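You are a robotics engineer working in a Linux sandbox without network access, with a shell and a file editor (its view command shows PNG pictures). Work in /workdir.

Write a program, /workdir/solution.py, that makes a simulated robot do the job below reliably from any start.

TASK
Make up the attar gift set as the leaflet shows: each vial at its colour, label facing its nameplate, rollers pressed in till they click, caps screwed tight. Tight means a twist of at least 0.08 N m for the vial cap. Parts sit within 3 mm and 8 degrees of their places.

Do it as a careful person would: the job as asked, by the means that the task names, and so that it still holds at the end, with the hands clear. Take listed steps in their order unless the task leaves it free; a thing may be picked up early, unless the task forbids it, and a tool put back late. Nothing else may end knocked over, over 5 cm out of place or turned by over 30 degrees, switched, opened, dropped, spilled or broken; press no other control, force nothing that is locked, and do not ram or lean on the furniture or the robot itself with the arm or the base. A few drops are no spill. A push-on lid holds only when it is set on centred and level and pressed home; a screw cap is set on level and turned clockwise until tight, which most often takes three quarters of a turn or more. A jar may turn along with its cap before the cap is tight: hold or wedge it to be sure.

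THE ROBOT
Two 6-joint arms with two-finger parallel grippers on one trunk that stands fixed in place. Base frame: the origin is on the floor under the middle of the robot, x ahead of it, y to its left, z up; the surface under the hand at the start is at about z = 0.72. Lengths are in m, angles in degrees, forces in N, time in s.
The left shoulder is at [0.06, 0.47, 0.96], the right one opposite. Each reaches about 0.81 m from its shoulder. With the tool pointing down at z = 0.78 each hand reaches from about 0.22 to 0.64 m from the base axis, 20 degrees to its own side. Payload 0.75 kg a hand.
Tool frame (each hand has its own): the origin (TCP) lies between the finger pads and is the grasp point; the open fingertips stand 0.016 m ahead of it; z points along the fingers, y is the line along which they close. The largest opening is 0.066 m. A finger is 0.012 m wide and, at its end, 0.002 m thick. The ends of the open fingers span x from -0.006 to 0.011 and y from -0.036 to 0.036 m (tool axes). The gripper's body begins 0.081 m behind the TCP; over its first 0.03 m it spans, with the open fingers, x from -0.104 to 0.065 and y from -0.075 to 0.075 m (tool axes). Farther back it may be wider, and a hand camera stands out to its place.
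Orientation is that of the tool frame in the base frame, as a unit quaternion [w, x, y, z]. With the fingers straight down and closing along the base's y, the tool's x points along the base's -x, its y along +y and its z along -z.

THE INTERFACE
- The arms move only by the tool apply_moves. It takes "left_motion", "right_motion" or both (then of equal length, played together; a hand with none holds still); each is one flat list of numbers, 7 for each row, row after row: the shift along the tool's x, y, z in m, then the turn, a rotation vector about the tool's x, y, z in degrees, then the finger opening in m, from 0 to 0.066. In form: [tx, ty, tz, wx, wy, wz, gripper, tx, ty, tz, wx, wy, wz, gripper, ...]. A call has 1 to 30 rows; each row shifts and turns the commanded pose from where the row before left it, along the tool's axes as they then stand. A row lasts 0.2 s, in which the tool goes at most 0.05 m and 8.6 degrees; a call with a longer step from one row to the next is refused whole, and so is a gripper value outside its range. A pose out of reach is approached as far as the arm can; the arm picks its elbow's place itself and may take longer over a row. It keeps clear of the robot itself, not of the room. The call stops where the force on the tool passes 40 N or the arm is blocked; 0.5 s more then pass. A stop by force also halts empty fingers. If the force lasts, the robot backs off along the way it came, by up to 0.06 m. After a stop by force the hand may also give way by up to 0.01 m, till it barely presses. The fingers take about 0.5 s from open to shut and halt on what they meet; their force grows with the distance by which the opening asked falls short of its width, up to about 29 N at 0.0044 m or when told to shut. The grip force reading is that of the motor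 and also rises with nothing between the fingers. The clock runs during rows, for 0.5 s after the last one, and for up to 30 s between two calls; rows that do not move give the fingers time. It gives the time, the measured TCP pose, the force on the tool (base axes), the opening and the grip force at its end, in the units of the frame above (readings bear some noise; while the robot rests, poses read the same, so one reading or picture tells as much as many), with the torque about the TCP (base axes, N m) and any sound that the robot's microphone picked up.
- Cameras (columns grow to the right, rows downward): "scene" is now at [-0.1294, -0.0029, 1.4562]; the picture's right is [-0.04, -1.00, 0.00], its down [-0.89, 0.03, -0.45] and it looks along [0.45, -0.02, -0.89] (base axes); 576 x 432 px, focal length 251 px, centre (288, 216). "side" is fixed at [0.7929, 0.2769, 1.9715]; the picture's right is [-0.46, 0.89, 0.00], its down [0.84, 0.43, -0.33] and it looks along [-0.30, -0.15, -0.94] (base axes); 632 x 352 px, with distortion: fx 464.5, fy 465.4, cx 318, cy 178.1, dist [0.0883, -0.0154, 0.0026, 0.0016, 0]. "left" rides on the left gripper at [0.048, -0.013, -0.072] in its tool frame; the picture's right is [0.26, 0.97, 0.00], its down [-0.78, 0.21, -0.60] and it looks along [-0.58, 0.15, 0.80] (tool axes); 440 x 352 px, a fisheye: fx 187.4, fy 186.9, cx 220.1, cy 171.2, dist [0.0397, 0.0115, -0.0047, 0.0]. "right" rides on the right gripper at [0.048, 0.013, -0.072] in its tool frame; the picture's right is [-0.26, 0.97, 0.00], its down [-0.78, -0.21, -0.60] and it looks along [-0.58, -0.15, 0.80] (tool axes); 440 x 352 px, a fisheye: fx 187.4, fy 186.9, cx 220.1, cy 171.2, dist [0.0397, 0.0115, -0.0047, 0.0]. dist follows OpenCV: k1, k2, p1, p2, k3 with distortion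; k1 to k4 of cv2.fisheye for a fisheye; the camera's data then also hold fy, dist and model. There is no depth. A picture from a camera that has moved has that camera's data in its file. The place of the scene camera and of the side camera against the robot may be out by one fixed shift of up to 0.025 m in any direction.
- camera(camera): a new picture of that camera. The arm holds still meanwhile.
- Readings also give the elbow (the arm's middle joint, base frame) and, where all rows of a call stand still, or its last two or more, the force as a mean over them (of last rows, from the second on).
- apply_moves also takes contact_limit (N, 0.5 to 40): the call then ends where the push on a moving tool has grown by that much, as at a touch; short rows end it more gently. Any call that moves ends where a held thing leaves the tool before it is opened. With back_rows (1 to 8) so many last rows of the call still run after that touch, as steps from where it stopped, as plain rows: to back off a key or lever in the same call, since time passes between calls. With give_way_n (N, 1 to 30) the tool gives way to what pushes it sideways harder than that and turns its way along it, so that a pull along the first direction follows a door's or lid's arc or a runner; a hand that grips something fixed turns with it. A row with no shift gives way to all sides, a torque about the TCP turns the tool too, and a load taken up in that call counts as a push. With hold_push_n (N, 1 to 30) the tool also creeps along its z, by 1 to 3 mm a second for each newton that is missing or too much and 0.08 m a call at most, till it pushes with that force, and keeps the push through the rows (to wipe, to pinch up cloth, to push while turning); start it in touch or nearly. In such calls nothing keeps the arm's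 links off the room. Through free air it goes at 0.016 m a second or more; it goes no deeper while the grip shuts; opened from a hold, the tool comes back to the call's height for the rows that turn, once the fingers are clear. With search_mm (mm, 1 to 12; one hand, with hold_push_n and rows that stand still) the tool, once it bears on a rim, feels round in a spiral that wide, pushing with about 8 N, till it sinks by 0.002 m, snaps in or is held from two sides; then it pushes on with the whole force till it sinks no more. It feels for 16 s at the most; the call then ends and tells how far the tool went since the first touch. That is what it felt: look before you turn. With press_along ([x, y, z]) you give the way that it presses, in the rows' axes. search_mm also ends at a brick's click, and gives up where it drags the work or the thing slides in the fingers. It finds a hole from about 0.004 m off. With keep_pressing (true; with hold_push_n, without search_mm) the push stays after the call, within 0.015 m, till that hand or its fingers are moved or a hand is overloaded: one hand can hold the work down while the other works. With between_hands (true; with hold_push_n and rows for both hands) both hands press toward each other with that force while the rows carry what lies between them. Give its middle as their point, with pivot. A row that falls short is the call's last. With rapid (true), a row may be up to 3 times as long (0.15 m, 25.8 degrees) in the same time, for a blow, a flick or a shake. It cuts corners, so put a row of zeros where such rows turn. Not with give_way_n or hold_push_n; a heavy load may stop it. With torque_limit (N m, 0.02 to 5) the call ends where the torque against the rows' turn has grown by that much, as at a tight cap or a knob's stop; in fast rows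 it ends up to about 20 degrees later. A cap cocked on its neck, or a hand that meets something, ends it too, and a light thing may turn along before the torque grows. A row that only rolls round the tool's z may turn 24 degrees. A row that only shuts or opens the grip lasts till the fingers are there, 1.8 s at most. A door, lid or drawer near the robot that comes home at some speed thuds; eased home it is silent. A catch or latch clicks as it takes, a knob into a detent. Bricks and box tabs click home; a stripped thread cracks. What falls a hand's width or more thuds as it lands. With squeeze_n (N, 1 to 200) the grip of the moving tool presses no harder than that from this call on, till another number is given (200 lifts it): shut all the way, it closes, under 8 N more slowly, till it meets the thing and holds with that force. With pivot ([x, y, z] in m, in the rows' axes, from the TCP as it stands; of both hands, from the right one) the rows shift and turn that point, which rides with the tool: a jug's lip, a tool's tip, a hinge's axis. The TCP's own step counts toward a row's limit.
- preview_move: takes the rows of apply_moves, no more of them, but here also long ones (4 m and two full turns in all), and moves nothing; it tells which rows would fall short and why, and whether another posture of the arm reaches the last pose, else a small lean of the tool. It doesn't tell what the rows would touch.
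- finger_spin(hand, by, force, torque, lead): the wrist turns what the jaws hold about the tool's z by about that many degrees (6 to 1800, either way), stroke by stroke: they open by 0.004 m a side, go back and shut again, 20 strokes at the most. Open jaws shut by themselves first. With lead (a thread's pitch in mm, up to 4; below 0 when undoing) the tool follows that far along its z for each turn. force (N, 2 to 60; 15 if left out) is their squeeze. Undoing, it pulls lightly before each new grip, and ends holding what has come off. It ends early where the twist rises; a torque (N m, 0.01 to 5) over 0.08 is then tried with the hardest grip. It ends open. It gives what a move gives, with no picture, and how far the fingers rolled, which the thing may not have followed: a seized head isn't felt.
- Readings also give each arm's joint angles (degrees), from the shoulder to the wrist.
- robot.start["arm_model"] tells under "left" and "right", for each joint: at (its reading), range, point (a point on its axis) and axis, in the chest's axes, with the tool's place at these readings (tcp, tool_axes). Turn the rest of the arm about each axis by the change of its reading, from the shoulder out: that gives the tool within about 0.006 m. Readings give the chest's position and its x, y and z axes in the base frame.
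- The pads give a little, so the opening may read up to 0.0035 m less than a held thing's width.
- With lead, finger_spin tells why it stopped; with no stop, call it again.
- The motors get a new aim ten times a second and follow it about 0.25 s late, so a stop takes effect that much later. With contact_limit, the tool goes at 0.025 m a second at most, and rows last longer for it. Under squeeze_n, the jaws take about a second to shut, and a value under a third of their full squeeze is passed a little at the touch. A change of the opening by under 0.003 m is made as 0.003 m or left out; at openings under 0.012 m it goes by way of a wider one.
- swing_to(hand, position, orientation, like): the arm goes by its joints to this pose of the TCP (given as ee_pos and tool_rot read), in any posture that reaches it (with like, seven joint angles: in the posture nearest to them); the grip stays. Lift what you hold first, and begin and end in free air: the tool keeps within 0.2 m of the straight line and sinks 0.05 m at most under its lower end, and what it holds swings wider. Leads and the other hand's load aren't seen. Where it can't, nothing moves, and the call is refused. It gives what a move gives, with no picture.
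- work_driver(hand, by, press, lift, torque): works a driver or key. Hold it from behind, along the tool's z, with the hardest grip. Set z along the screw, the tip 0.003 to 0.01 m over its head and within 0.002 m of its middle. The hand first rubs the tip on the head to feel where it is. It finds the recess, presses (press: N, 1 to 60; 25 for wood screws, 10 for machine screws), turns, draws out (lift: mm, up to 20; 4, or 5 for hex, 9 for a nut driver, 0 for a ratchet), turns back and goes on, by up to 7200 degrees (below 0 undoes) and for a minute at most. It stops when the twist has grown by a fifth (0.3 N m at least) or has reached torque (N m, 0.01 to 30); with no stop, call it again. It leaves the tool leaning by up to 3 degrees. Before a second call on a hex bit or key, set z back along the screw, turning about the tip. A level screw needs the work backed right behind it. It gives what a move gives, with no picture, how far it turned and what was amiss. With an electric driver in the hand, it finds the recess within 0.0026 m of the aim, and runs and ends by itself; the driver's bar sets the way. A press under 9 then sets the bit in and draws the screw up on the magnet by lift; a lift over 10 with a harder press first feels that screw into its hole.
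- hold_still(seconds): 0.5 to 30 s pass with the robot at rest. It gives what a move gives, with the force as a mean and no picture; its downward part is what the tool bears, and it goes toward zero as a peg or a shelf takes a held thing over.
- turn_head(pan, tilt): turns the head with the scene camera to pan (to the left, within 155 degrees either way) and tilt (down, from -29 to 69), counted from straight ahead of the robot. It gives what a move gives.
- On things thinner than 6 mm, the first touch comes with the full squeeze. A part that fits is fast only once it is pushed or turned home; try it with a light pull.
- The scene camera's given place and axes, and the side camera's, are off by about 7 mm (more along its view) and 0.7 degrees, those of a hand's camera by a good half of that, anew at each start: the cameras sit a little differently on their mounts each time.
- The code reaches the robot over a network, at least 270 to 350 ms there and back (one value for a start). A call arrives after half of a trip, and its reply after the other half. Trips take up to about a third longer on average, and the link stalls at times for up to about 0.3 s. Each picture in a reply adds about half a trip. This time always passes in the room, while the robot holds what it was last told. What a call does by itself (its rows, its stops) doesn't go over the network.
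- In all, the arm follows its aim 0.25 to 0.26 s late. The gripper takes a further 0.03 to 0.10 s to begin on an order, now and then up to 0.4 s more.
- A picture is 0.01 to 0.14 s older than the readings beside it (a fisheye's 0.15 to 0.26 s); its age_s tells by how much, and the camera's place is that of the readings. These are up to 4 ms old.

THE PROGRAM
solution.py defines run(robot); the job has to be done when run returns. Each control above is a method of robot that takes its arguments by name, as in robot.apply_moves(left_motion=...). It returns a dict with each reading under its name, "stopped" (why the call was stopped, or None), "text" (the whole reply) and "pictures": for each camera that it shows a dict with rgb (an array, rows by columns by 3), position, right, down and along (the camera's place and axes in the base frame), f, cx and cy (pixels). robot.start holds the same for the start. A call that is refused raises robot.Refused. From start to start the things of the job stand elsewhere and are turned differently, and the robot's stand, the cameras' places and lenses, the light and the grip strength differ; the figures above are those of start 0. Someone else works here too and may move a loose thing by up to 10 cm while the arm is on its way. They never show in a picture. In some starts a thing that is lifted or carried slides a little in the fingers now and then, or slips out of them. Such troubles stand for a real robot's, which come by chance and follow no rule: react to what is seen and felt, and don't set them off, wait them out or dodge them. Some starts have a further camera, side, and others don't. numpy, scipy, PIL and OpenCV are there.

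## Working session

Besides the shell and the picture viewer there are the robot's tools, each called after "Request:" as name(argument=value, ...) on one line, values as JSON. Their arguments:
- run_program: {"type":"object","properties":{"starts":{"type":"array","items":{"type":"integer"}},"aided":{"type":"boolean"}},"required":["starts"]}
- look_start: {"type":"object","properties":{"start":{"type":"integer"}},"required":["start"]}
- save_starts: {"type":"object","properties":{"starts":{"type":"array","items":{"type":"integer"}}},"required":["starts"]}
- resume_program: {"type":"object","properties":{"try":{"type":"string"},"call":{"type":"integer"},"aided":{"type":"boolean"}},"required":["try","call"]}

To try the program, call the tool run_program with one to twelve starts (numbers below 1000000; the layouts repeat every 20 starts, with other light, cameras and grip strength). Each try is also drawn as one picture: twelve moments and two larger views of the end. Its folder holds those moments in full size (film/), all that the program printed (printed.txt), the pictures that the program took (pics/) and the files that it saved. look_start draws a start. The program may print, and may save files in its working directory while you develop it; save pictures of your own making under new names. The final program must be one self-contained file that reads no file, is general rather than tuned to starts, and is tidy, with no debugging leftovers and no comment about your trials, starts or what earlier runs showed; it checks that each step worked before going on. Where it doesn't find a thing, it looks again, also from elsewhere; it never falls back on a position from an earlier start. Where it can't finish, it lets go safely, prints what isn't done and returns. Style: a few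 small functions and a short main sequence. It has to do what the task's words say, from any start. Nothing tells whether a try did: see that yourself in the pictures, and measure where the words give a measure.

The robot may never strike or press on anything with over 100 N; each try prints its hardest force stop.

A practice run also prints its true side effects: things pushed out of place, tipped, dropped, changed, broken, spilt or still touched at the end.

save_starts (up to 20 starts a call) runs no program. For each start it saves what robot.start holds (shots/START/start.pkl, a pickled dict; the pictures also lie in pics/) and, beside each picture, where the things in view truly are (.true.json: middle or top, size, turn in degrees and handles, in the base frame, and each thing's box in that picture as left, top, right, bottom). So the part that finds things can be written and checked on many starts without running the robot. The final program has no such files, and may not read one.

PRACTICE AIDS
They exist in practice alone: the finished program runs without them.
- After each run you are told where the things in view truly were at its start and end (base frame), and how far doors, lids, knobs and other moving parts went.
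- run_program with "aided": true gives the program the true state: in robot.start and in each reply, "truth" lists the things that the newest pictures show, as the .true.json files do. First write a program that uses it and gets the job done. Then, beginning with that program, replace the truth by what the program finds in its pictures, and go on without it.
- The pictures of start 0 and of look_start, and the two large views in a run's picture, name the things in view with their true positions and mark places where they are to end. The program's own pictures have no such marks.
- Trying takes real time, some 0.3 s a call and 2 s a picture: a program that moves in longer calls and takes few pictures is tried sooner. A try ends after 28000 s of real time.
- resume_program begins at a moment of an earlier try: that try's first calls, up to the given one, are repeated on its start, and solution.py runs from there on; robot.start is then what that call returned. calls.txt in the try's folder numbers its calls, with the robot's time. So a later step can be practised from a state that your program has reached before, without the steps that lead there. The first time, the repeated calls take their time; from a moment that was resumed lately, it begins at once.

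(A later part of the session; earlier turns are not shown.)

```bash
cd /workdir && ls && wc -l src/*.py harness.py exp.py dev.py && cat build.sh rep.sh && cat harness.py exp.py
```

```text
ba.py
build.sh
cal
cam.py
dev.py
devarm.py
err.py
exp.py
exp_full.py
fits.pkl
fitstand.py
geo.py
harness.py
kin.py
layouts.py
mont.py
pics
rep.sh
runs
sheet.py
shots
show_truth.py
solution.py
src
src_016
start0
t1.py
t10.py
t11.py
t12.py
t13.py
t14.py
t15.py
t16.py
t17.py
t18.py
t19.py
t2.py
t20.py
t21.py
t22.py
t23.py
t24.py
t25.py
t26.py
t27.py
t28.py
t3.py
t4.py
t5.py
t6.py
t7.py
t8.py
t9.py
tags.py
v
  131 src/a_geometry.py
  174 src/b_camera.py
  157 src/c_arm.py
  103 src/d_stand.py
   97 src/d_things.py
  161 src/e_moves.py
  179 src/f_bench.py
  147 src/g_plan.py
  127 src/h_hands.py
  210 src/i_steps.py
  172 harness.py
    2 exp.py
   76 dev.py
 1736 total
#!/bin/bash
cd /workdir
mkdir -p cal; for f in runs/*/cal_*.pkl; do [ -e "$f" ] && cp -n "$f" "cal/${f##*/cal_}"; done
for f in runs/*/ck_*.pkl; do [ -e "$f" ] && cp -n "$f" cal/; done
python - "$@" <<'PY'
import glob,sys
parts=[open(f).read().strip('\n') for f in sorted(glob.glob('src/[a-y]_*.py'))]
parts+=[open(f).read().strip('\n') for f in sys.argv[1:]]
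open('solution.py','w').write('\n\n\n'.join(parts)+'\n')
PY
python -c "import solution"
#!/bin/bash
for d in /workdir/runs/$1_start*; do echo "== $(basename $d) $(tail -1 $d/out.txt | cut -c1-100) | $(grep -a 'tilt_in\|slip_over' $d/out.txt | awk '{printf "%s%s ", substr($2,1,3), ($3=="OK"?"+":"-")}')| turns $(grep -a 'turned n' $d/out.txt | awk '{printf "%s ", $3}')"; grep -a "TROUBLE\|Error" $d/out.txt | cut -c1-150; done


# ---------------------------------------------------------------- development harness
import pickle, contextlib, traceback, time
np.set_printoptions(precision=2, suppress=True, linewidth=200)
LOG = []
U6 = np.repeat([1e3, 57.296], 3)
class Spy:
    def __init__(s, robot):
        s._r = robot; s.start = robot.start; s.Refused = robot.Refused; s.n = 0; s.truth = {}
    def __getattr__(s, name):
        def call(**kw):
            r = getattr(s._r, name)(**kw); s.n += 1; s.last = r
            extra = [l for l in r['text'].split('\n') if not l.startswith(('t:', 'left_', 'right_', 'chest', 'head', 'left joints', 'right joints'))]
            if name != 'camera' and (extra or r.get('stopped')): print('  [%d %s]' % (s.n, name), r.get('t'), r.get('stopped'), extra)
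            LOG.append(('call', s.n, name, kw, {k: v for k, v in r.items() if k != 'pictures'}))
            return r
        return call
_look = Arm.look
PICS = []; BENCH = []
def look(s, tag=''):
    import sys
    p = _look(s); p.tag = tag = tag or sys._getframe(1).f_code.co_name + '<' + sys._getframe(2).f_code.co_name
    shot = s.robot.last['pictures'][s.hand]
    PICS.append(dict(n=s.robot.n, tag=tag, hand=s.hand, shot=shot, pose=p.pose, tool=s.tool, readings=s.readings, gap=s.gap, truth=s.robot.last.get('truth'),
                     tools={a.hand: (a.tool, a.gap) for a in ARMS}, held=s.held, kind=s.part and s.part.kind.name,
                     stand=BENCH and BENCH[0].stand, stage=BENCH and list(BENCH[0].stage.values())))
    return p
Arm.look = look
ARMS = []
_init = Arm.__init__
def init(s, *a):
    _init(s, *a); ARMS.append(s)
Arm.__init__ = init
def run(robot):
    with open('out.txt', 'w') as f, contextlib.redirect_stdout(f):
        try: main(Spy(robot))
        except Exception: traceback.print_exc(file=f)
    pickle.dump(dict(log=LOG, pics=PICS, cal={a.hand: (a.offset, a.mount, a.mount_error) for a in ARMS}), open('log.pkl', 'wb'))
    print(open("out.txt").read()[-150:])
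def start_key(robot): return tuple(np.round(np.r_[robot.start['left_ee_pos'], robot.start['right_ee_pos']], 4))
def quat(T): return [float(v) for v in np.roll(Rotation.from_matrix(T[:3, :3]).as_quat(), 1)]
def truths(robot):
    seen = {}
    for t in list(robot.start.get('truth') or []) + [t for p in PICS for t in (p['truth'] or [])]:
        seen[t['name'], round(t['centre'][0], 2), round(t['centre'][1], 2)] = t
    return list(seen.values())
def calibrated(robot, arms):
    import os
    name = '/workdir/cal/%s.pkl' % '_'.join('%.4f' % v for v in start_key(robot))
    if os.path.exists(name):
        stand, cal, TT = pickle.load(open(name, 'rb'))
        for a in arms: a.offset, a.mount, a.mount_error = cal[a.hand]
        for a in arms[::-1]: park(a)
    else:
        stand, views = calibrate(arms); TT = truths(robot)
        print(np.array([v.error for v in views]))
        pickle.dump((stand, {a.hand: (a.offset, a.mount, a.mount_error) for a in arms}, TT), open('cal_' + os.path.basename(name), 'wb'))
    print('stand', to_vector(stand) * U6, 'calls', robot.n)
    for a in arms: print(a.offset / DEG, a.mount_error * U6)
    t = [t for t in TT if 'stand' in t['name']][0]
    return stand, TT, stand @ inverse(level_pose(*t['centre'][:2], t['yaw'] * DEG, STAND_TOP))
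def st(arm,tag,target=None):
    r=arm.reply;h=arm.hand
    print(tag,'n',arm.robot.n,'t',r['t'],'p',arm.tool[:3,3]*1e3,'miss',None if target is None else arm.miss(target)*U6,'gap',arm.gap,'gf',r[h+'_finger_force'],'F',r[h+'_contact_force'],'M',r[h+'_wrist_torque'],'lag',(arm.command-arm.readings)/DEG,'sag',arm.sag/DEG)
def resync(arm): arm.command=arm.readings+arm.sag
def truth_now(arm,name,near=None,tag=''):
    arm.look(tag); c=[t for t in PICS[-1]['truth'] if name in t['name']]
    if near is not None: c.sort(key=lambda t:np.linalg.norm(np.array(t['centre'][:2])-near[:2]))
    print('   truth',tag,c[:1] and (c[0]['name'],c[0]['centre'],c[0]['yaw'],c[0]['tilt'],c[0]['foot_top_z']))
    return c[0] if c else None
def goto(arm,T,tag,**k):
    arm.line(T);n=arm.robot.n;ok=arm.settle(T,**k);st(arm,tag+' %s/%d'%(ok,arm.robot.n-n),T)
def layout_of(robot):
    for s in range(20):
        if start_key(robot)==tuple(np.round(np.r_[[(st:=pickle.load(open('/workdir/shots/%d/start.pkl'%s,'rb')))['left_ee_pos'],st['right_ee_pos']]].ravel(),4)): return s

def ck_name(r): return 'ck_%s.pkl' % '_'.join('%.4f' % v for v in np.r_[r['t'], r['left_ee_pos'], r['right_ee_pos']])
KINDS = {k.name: k for k in VIALS + [ROLLER, CAP]}
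def checkpoint(bench, extra, tag):
    robot = bench.arms[0].robot; robot.hold_still(seconds=0.5)
    extra = dict(extra, n=robot.n + extra.get('n0', 0))
    pk = lambda p: (p.kind.name, p.pose, p.score)
    d = {k: v for k, v in vars(bench).items() if k not in ('arms', 'parts', 'stage')}
    pickle.dump((d, [{k: v for k, v in vars(a).items() if k not in ('robot', 'reply', 'part')} for a in bench.arms], [pk(p) for p in bench.parts],
                 {v.name: b for v, b in bench.stage.items()}, extra), open(ck_name(robot.last), 'wb'))
    print('CHECKPOINT', tag, 'call', robot.n + extra.get('n0', 0), 't', robot.last['t'])
def restore(bench):
    import os
    import glob
    r = bench.arms[0].robot.start; key = lambda n: np.array([float(v) for v in n.split('ck_')[1][:-4].split('_')])
    if r['t'] < 1: return None
    gap, name = min((np.linalg.norm((key(n) - key(ck_name(r))) * [1e-4, 1, 1, 1, 1, 1, 1]), n) for n in glob.glob('/workdir/cal/ck_*'))
    print('restore', gap, name, r['t'])
    d, arms, parts, built, extra = pickle.load(open(name, 'rb')); un = lambda p: Part(KINDS[p[0]], *p[1:])
    vars(bench).update(d); bench.parts = [un(p) for p in parts]; bench.stage = {KINDS[k]: (b if isinstance(b, int) else (0, 1, 3, 4)[len(b)]) for k, b in built.items()}
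    for a, v in zip(bench.arms, arms): vars(a).update(v)
    return extra
def truth_of(name, near):
    c = [t for t in (PICS[-1]['truth'] or []) if name in t['name'] and (name != 'roller' or 'plug' in t['name'])]
    c.sort(key=lambda t: np.linalg.norm(np.array(t['centre']) - near))
    return c[0] if c else None
def compare(tag, name, T, length):
    mid = apply(T, (0, 0, length / 2)); t = truth_of(name, mid)
    print('   %s %s n%d est %s tilt %.0f yaw %.0f' % (tag, name, PICS[-1]['n'], mid * 1e3, np.arccos(np.clip(T[2, 2], -1, 1)) / DEG, heading(T[:, 0] if T[2, 2] > .7 else T[:, 2]) / DEG),
          t and 'true-est %s tilt %s yaw %s' % ((np.array(t['centre']) - mid) * 1e3, t['tilt'], t['yaw']))
def spy(name, after):
    f = globals()[name]
    def g(*a, **k):
        r = f(*a, **k); after(r, *a, **k); return r
    globals()[name] = g
def show_carry(c, *a):
    if c: g = c.grasp.pose; print('PLAN', a[1].kind.name if len(a) > 1 else 'stand', c.arm.hand, 'final' if c.final else 'stage', 'pitch %.0f cost %.1f' % (np.arccos(np.clip(-g[2, 2], -1, 1)) / DEG, c.cost), 'ends' if abs(g[2, 1]) > .5 else '', c.start[:3, 3], c.end[:3, 3], 'cam z %.2f %.2f' % ((c.start @ g)[2, 0], (c.end @ g)[2, 0]))
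spy('plan_carry', show_carry); spy('plan_stand', show_carry)
spy('find_in_hand', lambda r, arm, *a: compare('held', arm.part.kind.name, arm.tool @ arm.held, arm.part.kind.length))
spy('fit_stand', lambda r, bench, *a: compare('fit', 'stand', bench.stand, -.024))
_letgo = let_go
def let_go(arm):
    part, T = arm.part, arm.part and arm.tool @ arm.held; _letgo(arm)
    if part and part.kind is not STAND_KIND: arm.look('released'); compare('released', part.kind.name, T, part.kind.length)
_fo = fit_outline
def fit_outline(*a, **k):
    import sys
    r = _fo(*a, **k); who = sys._getframe(1).f_code.co_name
    if who not in ('fit_resting', 'search_stand', '<listcomp>', 'calibrate', 'find_on_axis') or sys._getframe(2).f_code.co_name == 'pick_up': print('   fit', who, 'score %.2f count %d' % (r.score, r.count), to_vector(inverse(a[2]) @ r.pose) * U6)
    return r
_insp = Bench.inspect
def inspect(s, part, *a):
    r = _insp(s, part, *a); compare('inspected(%d, %.2f)' % (len(r), part.score), part.kind.name, part.pose, part.kind.length); return r
Bench.inspect = inspect
def begin(robot):
    bench = Bench(robot); BENCH.append(bench); extra = restore(bench)
    if extra is not None: extra['n0'] = extra.get('n', 0)
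    if extra is None:
        bench.stand, TT, fix = calibrated(robot, bench.arms); extra = dict(fix=fix)
        bench.survey(); print('survey', ['%s %.2f %s' % (p.kind.name, p.score, p.middle[:2]) for p in bench.parts], bench.front)
        checkpoint(bench, extra, 'survey')
    return bench, extra


spy('find_on_axis', lambda r, pic, pieces, T, *a: print('   axis n%d' % PICS[-1]['n'], {id(NECK): 'neck', id(ROLLER_TOP): 'roller', id(CAP_TOP): 'cap'}[id(pieces)], 'score %.2f' % r[1], (r[0] - T)[:2, 3] * 1e3))
AIM = []
_move = move
def move(arm, T, stride=0.012, touching=False):
    _move(arm, T, stride, touching)
    if AIM and touching:
        rim, edge = AIM[0]; d = (apply(arm.tool @ arm.held, edge) - apply(rim, edge)) * 1e3; out = unit(rim[:3, :3] @ edge) if edge.any() else rim[:3, 0]
        print('      n%d edge out %.1f side %.1f z %.1f' % (arm.robot.n, d @ out, d @ np.cross(UP, out), d[2]), 'Fz', arm.reply[arm.hand + '_contact_force'][2])
def aimed(name):
    f = globals()[name]
    def g(arm, rim, *a):
        AIM[:] = [(rim, a[0] if a else np.zeros(3))]
        try: r = f(arm, rim, *a); print('   ', name, arm.part.kind.name, 'OK' if r else 'MISSED'); return r
        finally: AIM.clear()
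    globals()[name] = g
aimed('tilt_in'); aimed('slip_over')
def show_turn(r, bench, arm, vial):
    c, v, s = (truth_of(n, arm.tool[:3, 3]) or {} for n in ('vial cap', 'attar vial', 'stand'))
    print('   turned n%d %.0f' % (arm.robot.n, r / DEG), 'before: cap', c.get('centre'), c.get('yaw'), c.get('tilt'), 'vial', v.get('centre'), v.get('yaw'), 'stand', s.get('centre'), s.get('yaw'), 'tool', arm.tool[:3, 3] * 1e3)
spy('turn_cap', show_turn)
def work(bench, extra, until=TIGHT):
    troubles, lost = 0, False
    while min(bench.stage.values()) < until and troubles < 8:
        try:
            if lost: free_hands(bench); look_around(bench); print('survey', ['%s %.2f %s' % (p.kind.name, p.score, p.middle[:2]) for p in bench.parts])
            lost = False; next_step(bench)
            checkpoint(bench, extra, ''.join(map(str, bench.stage.values())))
        except Trouble as e:
            print('TROUBLE n%d' % (bench.arms[0].robot.n + extra.get('n0', 0)), e); troubles += 1; lost = True
    free_hands(bench)
    for arm in bench.arms: park(arm)
    print('END', list(bench.stage.values()), 'troubles', troubles)
def main(robot):
    work(*begin(robot))
```

```bash
cd /workdir && cat src/a_geometry.py src/b_camera.py src/c_arm.py
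```

```text
"""Makes up the attar gift set: vials into the stand, rollers into the vials, caps screwed on."""
import itertools
from dataclasses import dataclass

import cv2
import numpy as np
from scipy.optimize import least_squares
from scipy.spatial.transform import Rotation
from scipy.stats import theilslopes

# ---------------------------------------------------------------- geometry and kinematics
MM, DEG = 0.001, np.pi / 180
UP = np.array([0.0, 0.0, 1.0])
TABLE = 0.72
SHOULDER = {"left": np.array([0.06, 0.47, 0.96]), "right": np.array([0.06, -0.47, 0.96])}
UPPER_ARM, ARM_BEND, FOREARM, HAND = np.hypot(0.3, 0.06), np.arctan2(0.06, 0.3), 0.3, 0.1997
JOINT_MIN = np.array([-120, -95, 30, -165, 13, -169]) * DEG
JOINT_MAX = np.array([120, 65, 170, 165, 120, 169]) * DEG


def rot_y(a):
    return np.array([[np.cos(a), 0, np.sin(a)], [0, 1, 0], [-np.sin(a), 0, np.cos(a)]])


def rot_z(a):
    return np.array([[np.cos(a), -np.sin(a), 0], [np.sin(a), np.cos(a), 0], [0, 0, 1]])


def pose(position=(0, 0, 0), rotation=np.eye(3)):
    result = np.eye(4)
    result[:3, :3], result[:3, 3] = rotation, position
    return result


def level_pose(x, y, yaw, z=0.0):
    return pose((x, y, z), rot_z(yaw))


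def inverse(T):
    return pose(-T[:3, :3].T @ T[:3, 3], T[:3, :3].T)


def apply(T, points):
    return np.asarray(points) @ T[:3, :3].T + T[:3, 3]


def shifted(T, shift):
    return pose(T[:3, 3] + shift, T[:3, :3])


def from_vector(v):
    """Pose from a shift and a rotation vector."""
    return pose(v[:3], cv2.Rodrigues(np.array(v[3:6], float))[0])


def turned(T, pivot, turn):
    """A pose turned about a point by a rotation vector."""
    return from_vector(np.r_[pivot, turn]) @ pose(-pivot) @ T


def to_vector(T):
    return np.r_[T[:3, 3], Rotation.from_matrix(T[:3, :3]).as_rotvec()]


def unit(v):
    return v / np.maximum(np.linalg.norm(v, axis=-1, keepdims=True), 1e-12)


def wrap(angle, period=2 * np.pi):
    return (angle + period / 2) % period - period / 2


def heading(v):
    return np.arctan2(v[1], v[0])


def leaning(position, azimuth, lean, camera_above=False):
    """Tool pose that points down, leaning toward an azimuth, with the fingers closing level."""
    return pose(position, rot_z(azimuth) @ rot_y(np.pi - lean) @ rot_z(np.pi * camera_above))


def chain(hand, q):
    """The elbow, the wrist, the joint axes and the tool pose at joint angles q."""
    turret = rot_z(q[0])
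    elbow = SHOULDER[hand] + UPPER_ARM * (turret @ rot_y(q[1] + ARM_BEND))[:, 2]
    forearm = turret @ rot_y(q[1] + q[2]) @ rot_z(q[3])
    wrist = elbow + FOREARM * forearm[:, 2]
    tool = forearm @ rot_y(q[4]) @ rot_z(q[5])
    axes = np.array([UP, turret[:, 1], turret[:, 1], forearm[:, 2], forearm[:, 1], tool[:, 2]])
    return elbow, wrist, axes, pose(wrist + HAND * tool[:, 2], tool)


def forward(hand, q):
    return chain(hand, q)[3]


def jacobian(hand, q):
    elbow, wrist, axes, tool = chain(hand, q)
    origins = np.array([SHOULDER[hand], SHOULDER[hand], elbow, wrist, wrist, wrist])
    return np.hstack([np.cross(axes, tool[:3, 3] - origins), axes]).T


def solve_joints(hand, T):
    """Joint angles for a tool pose, or None where it is out of reach."""
    wrist = T[:3, 3] - HAND * T[:3, 2] - SHOULDER[hand]
    cosine = (wrist @ wrist - UPPER_ARM ** 2 - FOREARM ** 2) / (2 * UPPER_ARM * FOREARM)
    if abs(cosine) > 1:
        return None
    bend = np.arccos(cosine)
    lift = (np.arctan2(np.hypot(wrist[0], wrist[1]), wrist[2])
            - np.arctan2(FOREARM * np.sin(bend), UPPER_ARM + FOREARM * cosine))
    W = (rot_z(heading(wrist)) @ rot_y(lift + bend)).T @ T[:3, :3]
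    return np.array([heading(wrist), lift - ARM_BEND, bend + ARM_BEND, np.arctan2(W[1, 2], W[0, 2]),
                     np.arccos(np.clip(W[2, 2], -1, 1)), np.arctan2(W[2, 1], -W[2, 0])])


def read_pose(reply, hand):
    rotation = Rotation.from_quat(np.roll(reply[hand + "_tool_rot"], -1))
    return pose(reply[hand + "_ee_pos"], rotation.as_matrix())


def read_joints(reply, hand):
    """The joint readings, with their rounding made up from the finer reading of the tool's pose."""
    q = np.delete(reply[hand + "_joint angles"], 2) * DEG
    if hand == "left":
        q *= [-1, 1, 1, -1, 1, -1]
    read, model = read_pose(reply, hand), forward(hand, q)
    gap = np.r_[read[:3, 3] - model[:3, 3], to_vector(read @ inverse(model))[3:]]
    J, noise = jacobian(hand, q), np.diag(np.repeat([0.1 * MM, 0.1 * DEG], 3) ** 2)
    return q + J.T @ np.linalg.solve(J @ J.T + noise / (0.035 * DEG) ** 2, gap)


# ---------------------------------------------------------------- pictures and outline fitting
class Picture:
    """A hand camera's picture in linear light, scaled so that the table top reads (1, 1, 1)."""

    def __init__(self, shot, camera_pose):
        self.pose = camera_pose
        self.focal = np.array([shot["f"], shot["fy"]])
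        self.centre = np.array([shot["cx"], shot["cy"]])
        self.lens = np.r_[shot["dist"][::-1], 1.0]
        light = (shot["rgb"].astype(np.float32) / 255) ** 2.2
        grid = np.mgrid[0.26:0.6:0.008, -0.36:0.44:0.008, TABLE:TABLE + 1:2].reshape(3, -1).T
        seen = self.sample(light, grid)
        seen = seen[(seen.min(1) > 0.06) & (seen.min(1) > 0.4 * seen.max(1))]
        self.light = light / (np.median(seen, 0) if len(seen) > 30 else np.float32(0.45))
        smooth = cv2.GaussianBlur(self.light, (0, 0), 1)
        black = (smooth.max(2) < 0.3) & (smooth.max(2) < 1.7 * smooth.min(2) + 0.012)
        _, label, stats, _ = cv2.connectedComponentsWithStats(black.astype(np.uint8))
        robot = (stats[:, cv2.CC_STAT_AREA] > 2000)[label] & black
        self.free = 1 - cv2.dilate(robot.astype(np.uint8), np.ones((5, 5))).astype(np.float32)

    @property
    def eye(self):
        return self.pose[:3, 3]

    def pixels(self, points):
        local = apply(inverse(self.pose), points)
        radius = np.maximum(np.hypot(local[..., 0], local[..., 1]), 1e-9)
        angle = np.arctan2(radius, local[..., 2])
        scale = angle * np.polyval(self.lens, np.minimum(angle, 1.5) ** 2) / radius
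        return local[..., :2] * scale[..., None] * self.focal + self.centre

    def rays(self, pixels):
        flat = (np.asarray(pixels, float) - self.centre) / self.focal
        angle = bent = np.maximum(np.linalg.norm(flat, axis=-1, keepdims=True), 1e-9)
        for _ in range(6):
            angle = bent / np.polyval(self.lens, angle ** 2)
        return np.concatenate([flat * np.sin(angle) / bent, np.cos(angle)], -1) @ self.pose[:3, :3].T

    def on_level(self, pixels, height):
        rays = self.rays(pixels)
        return self.eye + rays * ((height - self.eye[2]) / np.minimum(rays[..., 2:], -1e-3))

    def sample(self, image, points):
        return lookup(image, self.pixels(points))


def lookup(image, pixels, how=cv2.INTER_LINEAR):
    """Values of an image at any array of pixel positions; zero outside it."""
    flat = pixels.reshape(-1, 2).astype(np.float32)
    padded = np.pad(flat, ((0, -len(flat) % 512 + 512), (0, 0))).reshape(-1, 512, 2)
    values = cv2.remap(image, padded, None, how).reshape((-1,) + image.shape[2:])
    return values[:len(flat)].reshape(pixels.shape[:-1] + image.shape[2:])


def box(x, y, z):
    """Corners of a box whose ranges are given in mm."""
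    return np.array([[a, b, c] for a in x for b in y for c in z]) * MM


def lattice(x, y, z, spacing):
    """Points that fill a box whose ranges are given in mm."""
    spans = [np.linspace(a, b, int(np.ceil(abs(b - a) / spacing)) + 1) for a, b in (x, y, z)]
    return np.stack(np.meshgrid(*spans), -1).reshape(-1, 3) * MM


def lathe(*rings):
    """Points on circles about z, each given as (radius, z) in mm."""
    a = np.linspace(0, 2 * np.pi, 36, endpoint=False)
    return np.vstack([np.c_[r * np.cos(a), r * np.sin(a), np.full(36, z)] for r, z in rings]) * MM


def silhouette(corners, eye):
    """Those corners of a convex body that make its outline from the eye, clockwise as seen."""
    along = unit(corners.mean(0) - eye)
    right = unit(np.cross(along, np.eye(3)[np.argmin(abs(along))]))
    rays = corners - eye
    flat = np.c_[rays @ right, rays @ np.cross(along, right)] / np.maximum(rays @ along, 1e-3)[:, None]
    return corners[cv2.convexHull((flat * 1000).astype(np.float32), returnPoints=False)[:, 0]]


def covered(points, corners, eye, margin=0.0):
    """Which points lie within a convex body's outline, widened by an angle."""
    ring = silhouette(corners, eye) - eye
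    inward = unit(np.cross(ring, np.roll(ring, -1, 0)))
    return (unit(points - eye) @ inward.T).min(-1) > -margin


def outline(corners, eye, spacing=0.011):
    """Points and directions along a convex body's outline, about two pixels apart."""
    ring = silhouette(corners, eye)
    step = np.roll(ring, -1, 0) - ring
    length = np.linalg.norm(unit(ring + step - eye) - unit(ring - eye), axis=1)
    ends = np.cumsum(length)
    at = np.linspace(0, ends[-1], max(int(ends[-1] / spacing), 8), endpoint=False) + 0.1 * spacing
    side = np.minimum(np.searchsorted(ends, at), len(ring) - 1)
    share = 1 - (ends[side] - at) / np.maximum(length[side], 1e-9)
    return ring[side] + share[:, None] * step[side], unit(step[side])


def model_edges(pieces, eye, blockers=()):
    """Visible outline points of a model: (corners, colour step going out, solid) for each piece."""
    rows = []
    for corners, step, solid in pieces:
        points, along = outline(corners, eye)
        keep = np.ones(len(points), bool)
        for other in [p[0] for p in pieces if solid and p[2] and p[0] is not corners] + list(blockers):
            keep &= ~covered(points, other, eye, 0.004)
        rows.append(np.c_[points, along, np.tile(step, (len(points), 1))][keep])
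    return np.split(np.vstack(rows), 3, axis=1)


def find_edges(picture, at, tangent, step, reach):
    """For each pixel of an outline: the nearest fitting edge, its normal, whether found, whether in view."""
    normal = np.c_[tangent[:, 1], -tangent[:, 0]]
    offsets = np.arange(-reach - 1, reach + 1.01, 0.25)
    line = at[:, None] + offsets[:, None] * normal[:, None]
    profile = sum(lookup(picture.light, line + k * tangent[:, None], cv2.INTER_CUBIC) for k in (-1, 0, 1)) / 3
    change, offsets = profile[:, 6:] - profile[:, :-6], offsets[3:-3]
    signed = (change * unit(step)[:, None]).sum(2)
    slope = np.where(step.any(1)[:, None], signed, np.linalg.norm(change, axis=2))
    contrast = slope / (profile[:, 3:-3].mean(2) + 0.15)
    free = lookup(picture.free, line)[:, 3:-3] > 0.99
    best = np.argmax(np.minimum(contrast, 0.5 + 0.3 * contrast) * free * np.exp(-0.5 * (offsets / reach) ** 2), 1)
    row = np.arange(len(at))
    for _ in range(4):
        best = np.clip(best, 1, len(offsets) - 2)
        best = best + np.argmax([slope[row, best + k] for k in (-1, 0, 1)], 0) - 1
    best = np.clip(best, 1, len(offsets) - 2)
    before, peak, after = (slope[row, best + k] for k in (-1, 0, 1))
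    offset = offsets[best] + 0.125 * (before - after) / np.minimum(before - 2 * peak + after, -1e-9)
    in_view = free[:, len(offsets) // 2]
    found = in_view & free[row, best] & (peak >= np.maximum(before, after)) & (contrast[row, best] > 0.07)
    return at + offset[:, None] * normal, normal, found, in_view


@dataclass
class Fit:
    pose: np.ndarray
    score: float
    count: int
    information: np.ndarray


def fit_outline(pictures, pieces, start, sigma, reaches=(6, 4, 3, 2, 2), blockers=()):
    """Moves a model until its outline lies on the pictures' edges.

    sigma is how far the start may be off, in mm and degrees along the model's axes.
    Of several pictures, each may slide by about a pixel.
    """
    slide = [0.5 if len(pictures) > 1 else 0.001] * (2 * len(pictures))
    prior = np.diag(1 / np.r_[np.array(sigma) * np.repeat([MM, DEG], 3), slide] ** 2)
    T, slides = start, np.zeros((len(pictures), 2))
    for reach in reaches:
        slopes, misses, visible = [], [], 0
        for k, picture in enumerate(pictures):
            local = inverse(T)
            points, along, step = model_edges(pieces, apply(local, picture.eye), [apply(local, b) for b in blockers])
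            moved = [picture.pixels(apply(T @ from_vector(v), points)) + slides[k] for v in np.eye(7, 6) * 1e-5]
            tangent = unit(picture.pixels(apply(T, points + 1e-4 * along)) + slides[k] - moved[6])
            edge, normal, found, in_view = find_edges(picture, moved[6], tangent, step, reach)
            gaps = np.array([((edge - m) * normal).sum(1)[found] for m in moved]).T
            slopes.append(np.c_[(gaps[:, 6:] - gaps[:, :6]) / 1e-5, np.kron(np.eye(len(pictures))[k], normal[found])])
            misses.append(gaps[:, 6])
            visible += in_view.sum()
        slopes, misses, change = np.vstack(slopes), np.concatenate(misses), np.zeros(len(prior))
        drift = np.r_[to_vector(inverse(start) @ T), slides.ravel()]
        for scale in reach * np.array([1, 0.5, 0.3, 0.2, 0.2]):
            weight = 1 / (1 + ((misses - slopes @ change) / scale) ** 2) / (0.3 * reach) ** 2
            information = slopes.T @ (weight[:, None] * slopes)
            change = np.linalg.solve(information + prior, slopes.T @ (weight * misses) - prior @ drift)
        T, slides, misses = T @ from_vector(change), slides + change[6:].reshape(-1, 2), misses - slopes @ change
    count = int((abs(misses) < 0.7).sum())
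    return Fit(T, count / max(visible, 1), count, information[:6, :6])
# ---------------------------------------------------------------- one arm
STICTION = np.array([0.15, 0.85, 0.3, 0.15, 0.2, 0.15]) * DEG
TRUST, WIDENING = np.array([0.6, 0.9, 0.6, 0.5, 0.4, 0.5]), np.array([0.2, 0.35, 0.3, 0.1, 0.1, 0.1])
LEAST_TURN = np.array([0.04, 0.08, 0.1, 0.08, 0.06, 0.2]) * DEG
STIFFNESS = np.array([70, 260, 225, 30, 90, 10])
OPEN = 0.066


class Trouble(Exception):
    """A step did not work."""


class Arm:
    """An arm with soft, sticking joints whose readings are off by constant angles."""

    def __init__(self, robot, hand):
        self.robot, self.hand, self.reply = robot, hand, robot.start
        self.offset, self.mount, self.mount_error = np.zeros(6), None, np.zeros(6)
        self.command, self.sag, self.stiction = self.readings, np.zeros(6), STICTION.copy()
        self.opening, self.sounds = OPEN, ""
        self.part, self.held = None, None

    @property
    def readings(self):
        return read_joints(self.reply, self.hand)

    @property
    def joints(self):
        return self.readings + self.offset

    @property
    def tool(self):
        return forward(self.hand, self.joints)

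    @property
    def gap(self):
        return self.reply[self.hand + "_opening"]

    def look(self):
        shot = self.robot.camera(camera=self.hand)["pictures"][self.hand]
        if self.mount is None:
            axes = Rotation.from_matrix(np.column_stack([shot["right"], shot["down"], shot["along"]]))
            self.mount = inverse(forward(self.hand, self.readings)) @ pose(shot["position"], axes.as_matrix())
        return Picture(shot, self.tool @ self.mount @ from_vector(self.mount_error))

    def rows(self, start, end, stride):
        count = 1
        while True:
            poses = [forward(self.hand, q) for q in np.linspace(start, end, count + 1)]
            steps = np.array([to_vector(inverse(a) @ b) for a, b in zip(poses, poses[1:])])
            size = max(np.linalg.norm(steps[:, :3], axis=1).max() / stride,
                       np.linalg.norm(steps[:, 3:], axis=1).max() / (8 * DEG), abs(end - start).max() / count / 0.2)
            if size <= 1:
                return [[*step[:3], *(step[3:] / DEG), self.opening] for step in steps]
            count = int(np.ceil(count * size))

    def send(self, rows, **options):
        for first in range(0, len(rows), 30):
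            motion = [float(value) for row in rows[first:first + 30] for value in row]
            self.reply = self.robot.apply_moves(**{self.hand + "_motion": motion}, **options)
            self.sounds += self.reply["text"].partition("heard:")[2]
            if self.reply["stopped"]:
                self.command = self.readings
                return False
        return True

    def play(self, commands, stride=0.035, **options):
        """Plays joint commands as rows."""
        commands = [self.command] + list(commands)
        self.command = commands[-1]
        return self.send([row for a, b in zip(commands, commands[1:]) for row in self.rows(a, b, stride)], **options)

    def follow(self, path, stride=0.035, touching=False):
        """Leads the true joints along a path, with each command ahead by the joint's sag and stiction."""
        start = last = self.joints
        commands, way = [], np.zeros(6)
        for q in path:
            before, way = way, np.sign(q - last) * (abs(q - last) > 0.5 * LEAST_TURN)
            lead = self.sag + way * self.stiction - self.offset
            if (way != before)[1:3].any() and abs(q - last).max() > 1.5 * DEG:
                commands.append(last + lead)
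            commands.append(q + lead)
            last = q
        done = self.play(commands, stride)
        if done and not touching:
            self.learn(way, self.joints - start)
        return done

    def learn(self, way, moved):
        """Updates each joint's sag and stiction from how far it trails its command."""
        trail = self.command - self.readings - self.sag
        surplus = trail - np.where(way != 0, way * self.stiction, np.clip(trail, -self.stiction, self.stiction))
        if abs(moved).max() > 5 * DEG:
            self.sag += 0.8 * surplus
            return
        stuck = (way != 0) & (abs(moved) < 0.06 * DEG)
        surplus = (surplus + stuck * way * 0.1 * self.stiction) * TRUST
        self.sag += surplus * (1 - WIDENING)
        self.stiction = np.clip(self.stiction + way * surplus * WIDENING, 0.7 * STICTION, 1.5 * STICTION)

    def line(self, target, stride=0.012, touching=False):
        """Moves the tool straight to a pose."""
        start = self.tool
        shift, turn = target[:3, 3] - start[:3, 3], to_vector(inverse(start) @ target) * [0, 0, 0, 1, 1, 1]
        count = int(max(np.linalg.norm(shift) / 0.02, np.linalg.norm(turn) / (6 * DEG))) + 1
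        path = [self.solve(shifted(start @ from_vector(turn * k / count), shift * k / count))
                for k in range(1, count + 1)]
        return self.follow(path, stride, touching)

    def solve(self, target):
        q = solve_joints(self.hand, target)
        if q is None:
            raise Trouble("a pose is out of reach")
        return q

    def miss(self, target, point=(0, 0, 0)):
        """How far a point of the tool, and its orientation, are from where the target pose has them."""
        tool = self.tool
        return np.r_[apply(target, point) - apply(tool, point), to_vector(target @ inverse(tool))[3:]]

    def settle(self, target, point=(0, 0, 0), level=0.6 * MM, height=1.2 * MM, angle=1 * DEG, tries=12):
        """Nudges the joints until a point of the tool is in place; the wrist stands in for stuck joints."""
        weight = 1 / np.array([level, level, height, angle, angle, angle])
        for _ in range(tries):
            miss = self.miss(target, point) * weight
            if max(np.hypot(*miss[:2]), abs(miss[2]), np.linalg.norm(miss[3:])) < 1:
                return True
            J = jacobian(self.hand, self.joints)
            J[:3] += np.cross(J[3:].T, self.tool[:3, :3] @ point).T
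            J, best = J * weight[:, None], (np.inf, None)
            for free in itertools.product((0, 1), repeat=6):
                step = np.linalg.lstsq(J * free, miss, rcond=None)[0]
                cost = np.sum((J @ step - miss) ** 2) + np.dot([0.15, 0.5, 0.6, 0.1, 0.1, 0.05], free)
                if any(free) and cost < best[0] and (abs(step) >= LEAST_TURN * free).all():
                    best = cost, step
            if best[1] is None or not self.follow([self.joints + best[1]]):
                break
        return False

    def push(self, force):
        """Adds a downward force by leading each joint as far as its share of the load deflects it."""
        lead = jacobian(self.hand, self.joints)[2] * -force / STIFFNESS
        return self.play([self.command + lead] * 2, 0.005)

    def relax(self):
        self.play([self.readings + self.sag])

    def twist(self, angle, torque):
        """Rolls the tool slowly, until the twist against it has grown to the torque; returns how far it got."""
        start = self.readings[5]
        self.command = self.command + [0, 0, 0, 0, 0, angle]
        self.send([[0, 0, 0, 0, 0, angle / DEG / 30, self.opening]] * 30, torque_limit=torque)
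        return self.readings[5] - start

    def grip(self, opening, squeeze=200):
        self.opening = opening
        self.send([[0] * 6 + [opening]], squeeze_n=squeeze)
```

```bash
cd /workdir && cat src/d_stand.py src/d_things.py
```

```text
# ---------------------------------------------------------------- the stand, and calibration on it
STAND_TOP = TABLE + 0.024
POCKET_X = {"rose": -56, "jasmine": 0, "khus": 56}
WOOD = np.array([0.6, 0.24, 0.11])
PLATE = {"rose": np.array([1.3, 0.03, 0.03]), "jasmine": np.array([1.7, 1.3, 0.1]), "khus": np.array([0.2, 0.7, 0.25])}
ANY = np.zeros(3)
STAND = ([(box((-88, 88), (-35.8, 35.8), (0,)), ANY, False)]
         + [(box((x - 12.7, x + 12.7), (-12.7, 12.7), (0,)), ANY, False) for x in POCKET_X.values()]
         + [(box((x - 16.15, x + 16.15), (-32, -17.8), (0.6,)), WOOD - PLATE[name], False)
            for name, x in POCKET_X.items()])


def top_view(picture, image, centre, half, height, cell):
    """An image laid out on a level, with x down the rows and y along the columns."""
    span = np.arange(-half, half, cell)
    x, y = np.meshgrid(centre[0] + span, centre[1] + span, indexing="ij")
    return picture.sample(image, np.dstack([x, y, np.full_like(x, height)]))


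def stand_likeness(light):
    """How much pixels look like the stand at all, and like its red, yellow and green plate."""
    red, green, blue = np.moveaxis(light + 0.02, -1, 0)
    rose = (red > 0.6) & (green < 0.13 * red)
    jasmine = (green > 0.8) & (red > green) & (blue < 0.3 * green)
    khus = green > 1.2 * red
    wood = (red > 1.6 * green) & (red > 2.2 * blue) & (red < 1.4)
    return np.dstack([wood | rose | jasmine | khus, rose, jasmine, khus]).astype(np.float32)


def match_stand(picture, centre, half, yaws):
    """The stand's rough pose, from a template laid over the picture's top view."""
    cell = 0.003
    likeness = stand_likeness(picture.light)
    likeness[..., 0] = (2 * likeness[..., 0] - 1) * picture.free
    view = top_view(picture, likeness, centre, half + 0.105, STAND_TOP, cell)
    grid, best = np.mgrid[-35:36, -35:36].transpose(1, 2, 0) * cell / MM, (-np.inf, None)
    for yaw in yaws:
        x, y = np.moveaxis(grid @ rot_z(yaw)[:2, :2], -1, 0)
        body = 1.5 * ((abs(x) < 88) & (abs(y) < 37)) - 0.5 * ((abs(x) < 104) & (abs(y) < 56))
        plates = [2.0 * ((abs(x - at) < 20) & (abs(y + 25) < 12)) for at in POCKET_X.values()]
        template = np.dstack([body] + plates).astype(np.float32)
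        _, score, _, (column, row) = cv2.minMaxLoc(cv2.matchTemplate(view, template, cv2.TM_CCORR))
        if score > best[0]:
            position = np.r_[centre[:2] + np.array([row, column]) * cell - half, STAND_TOP]
            best = score, pose(position, rot_z(yaw))
    return best[1]


def search_stand(picture, centre, half, yaws):
    """The best outline fit of the stand near a place, where the camera's pose is only roughly known."""
    rough = match_stand(picture, centre, half, yaws)
    fits = [fit_outline([picture], STAND, rough @ from_vector([0, 0, z, 0, 0, 0]), (10, 10, 15, 4, 4, 5),
                        (6, 5, 4, 3, 2, 2)) for z in (-0.012, 0, 0.012)]
    return max(fits, key=lambda fit: fit.count)


@dataclass
class View:
    arm: Arm
    readings: np.ndarray
    picture: Picture
    stand: np.ndarray = None
    weight: np.ndarray = None
    error: float = np.inf

    def take(self, fit):
        """Keeps a good fit as the stand's pose against the camera."""
        good = fit.score > 0.6 and fit.count > 80
        self.stand = inverse(self.picture.pose) @ fit.pose if good else None
        floor = np.diag(np.repeat([0.35 * MM, 0.12 * DEG], 3) ** 2)
        self.weight = np.linalg.cholesky(np.linalg.inv(9 * np.linalg.pinv(fit.information) + floor)).T
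        return good

    def camera(self):
        arm = self.arm
        return forward(arm.hand, self.readings + arm.offset) @ arm.mount @ from_vector(arm.mount_error)

    def misfit(self, stand):
        return self.weight @ to_vector(inverse(self.camera() @ self.stand) @ stand)


def adjust(arms, views, stand):
    """Sets the joint offsets and camera mounts so that all views agree; returns the stand's pose."""
    spread = np.r_[[2 * DEG] * 6, [4 * MM] * 3, [0.5 * DEG] * 3, 3 * MM, 3 * MM, 1 * DEG]
    spread = np.r_[np.tile(spread, len(arms)), 0.1, 0.1, 0.5]

    def unpack(x):
        middle, seen = stand @ level_pose(*(x * spread)[-3:]), {}
        for arm, values in zip(arms, (x * spread)[:-3].reshape(-1, 15)):
            arm.offset, arm.mount_error, seen[arm] = values[:6], values[6:12], middle @ level_pose(*values[12:])
        return middle, seen

    def misfits(x):
        seen = unpack(x)[1]
        gaps = np.array([view.misfit(seen[view.arm]) for view in views if view.stand is not None])
        return np.r_[(gaps / (1 + (gaps ** 2).sum(1, keepdims=True) / 9) ** 0.25).ravel(), x]

    start = np.r_[np.concatenate([np.r_[arm.offset, arm.mount_error, 0, 0, 0] for arm in arms]), 0, 0, 0] / spread
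    middle, seen = unpack(least_squares(misfits, start, max_nfev=25).x)
    for view in views:
        view.picture.pose = view.camera()
        view.error = np.inf if view.stand is None else np.linalg.norm(view.misfit(seen[view.arm]))
    return middle
# ---------------------------------------------------------------- the loose parts
@dataclass(eq=False)
class Kind:
    """A part's model, with the origin at its bottom and z toward its top.

    rests are the ways it can lie on a level; twins are the poses in which its outline is the same.
    A mark, which is seen from the side that mark_side points to, tells the twins apart.
    """
    name: str
    pieces: list
    radius: float
    length: float
    rests: dict
    twins: list
    mark_side: np.ndarray = None

    @property
    def hull(self):
        return np.vstack([corners[::3] for corners, _, _ in self.pieces] + [lathe((self.radius / MM, 0))[::6]])


def lying(radius, middle, tilt=0.0):
    return pose((0, 0, radius), rot_y((90 - tilt) * DEG)) @ pose((0, 0, -middle))


def vial_kind(name, colour):
    core = np.vstack([box((-9.5, 9.5), (-8.7, 8.7), (6.5, 43.5)), box((-8.7, 8.7), (-9.5, 9.5), (6.5, 43.5))])
    pieces = [(core, 1 - np.array(colour), True), (lathe((7.3, 50), (7.3, 60)), DARKER, True)]
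    return Kind(name, pieces, 0.012, 0.060, {"upright": pose(), "lying": lying(0.012, 0.025)},
                [level_pose(0, 0, k * np.pi / 2) for k in range(4)], np.array([0, -1, 0]))


DARKER = -np.ones(3)
VIALS = [vial_kind("rose", (1, 0.1, 0.11)), vial_kind("jasmine", (1, 0.8, 0.1)), vial_kind("khus", (0.2, 1, 0.4))]
BALL = lathe((4.7, 16.3), (4.26, 18.3), (3, 19.9), (1.2, 20.85))
ROLLER = Kind("roller", [(lathe((4.1, 0), (4.9, 8)), DARKER, True), (lathe((7.1, 8), (7.1, 17)), DARKER, True),
                         (BALL, ANY, True)], 0.007, 0.021,
              {"lying": lying(0.007, 0.010), "tipped": lying(0.00725, 0.010, 19), "upright": pose()}, [pose()])
CAP = Kind("cap", [(lathe((11.2, 0), (11.2, 27), (10.05, 30)), np.array([-0.3, 0, 1]), True)], 0.0112, 0.030,
           {"lying": lying(0.0112, 0.015), "upright": pose()}, [pose(), pose((0, 0, 0.030), rot_y(np.pi))], -UP)


STAND_POINTS = lattice((-88, 88), (-36, 36), (-24, -24), 12)
STAND_KIND = Kind("stand", [(STAND_POINTS, ANY, True)], 0, 0, {}, [])
ROLLER_TOP = [(lathe((7.2, 17)), DARKER, False), (BALL, -DARKER, False)]
CAP_TOP = [(lathe((10.05, 30)), ANY, False)]
NECK = [(lathe((7.3, 0)), DARKER, False), (lathe((5.2, 0)), -DARKER, False)]


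@dataclass(eq=False)
class Part:
    kind: Kind
    pose: np.ndarray
    score: float = 1.0

    @property
    def middle(self):
        return apply(self.pose, (0, 0, self.kind.length / 2))


def fit_resting(pictures, kind, rest, start, yaw_sigma=20):
    """Fits a part that rests on a level; start is a level pose under it."""
    pieces = [(apply(rest, corners), step, solid) for corners, step, solid in kind.pieces]
    fit = fit_outline(pictures, pieces, start, (4, 4, 0.6, 0.1, 0.1, yaw_sigma), (5, 3, 2, 2, 2))
    return Part(kind, fit.pose @ rest, fit.score)


def fit_anyhow(pictures, kind, spot, level=TABLE):
    """Fits of a part in all the ways it may rest near a spot, the best first."""
    parts = []
    for name, rest in kind.rests.items():
        span = (90 if kind in VIALS else 1) if name == "upright" else (180 if kind is CAP else 360)
        parts += [fit_resting(pictures, kind, rest, level_pose(*spot[:2], yaw * DEG, level)) for yaw in range(0, span, 30)]
    return sorted(parts, key=lambda part: -part.score)


def alike(a, b):
    """Whether two fits of a part mean the same pose, but for its twins."""
    axes = slice(0, 3) if a.kind in VIALS else slice(2, 3)
    return any(((a.pose @ twin)[:3, axes] * b.pose[:3, axes]).sum(0).min() > 0.88 for twin in a.kind.twins)


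def mark_seen(picture, kind, T):
    """From 1, where a picture shows the label's print or the cap's mouth where the pose T has it, to -1; 0 out of view."""
    if kind is ROLLER:
        return 0.0
    patch = apply(T, lathe((2, 0), (4.5, 0)) if kind is CAP else lattice((-7, 7), (-12, -12), (21, 42), 0.5))
    sight = picture.eye - patch.mean(0)
    facing = unit(sight) @ T[:3, :3] @ kind.mark_side
    if facing < 0.34 or np.linalg.norm(sight) > 0.23 or picture.sample(picture.free, patch).min() < 0.99:
        return 0.0
    light = picture.sample(picture.light, patch)
    if kind is CAP:
        return np.clip((0.25 - np.median(light[:, 0])) / 0.15, -1, 1)
    face = np.log(np.maximum(light.mean(1), 0) + 0.02).reshape(29, -1)
    lines = cv2.GaussianBlur(face, (0, 0), 1, sigmaY=2.5) - cv2.GaussianBlur(face, (0, 0), 4, sigmaY=2.5)
    return np.clip(2 * np.log(np.median(abs(lines)) / (0.053 * facing) + 0.01), -1, 1)
```

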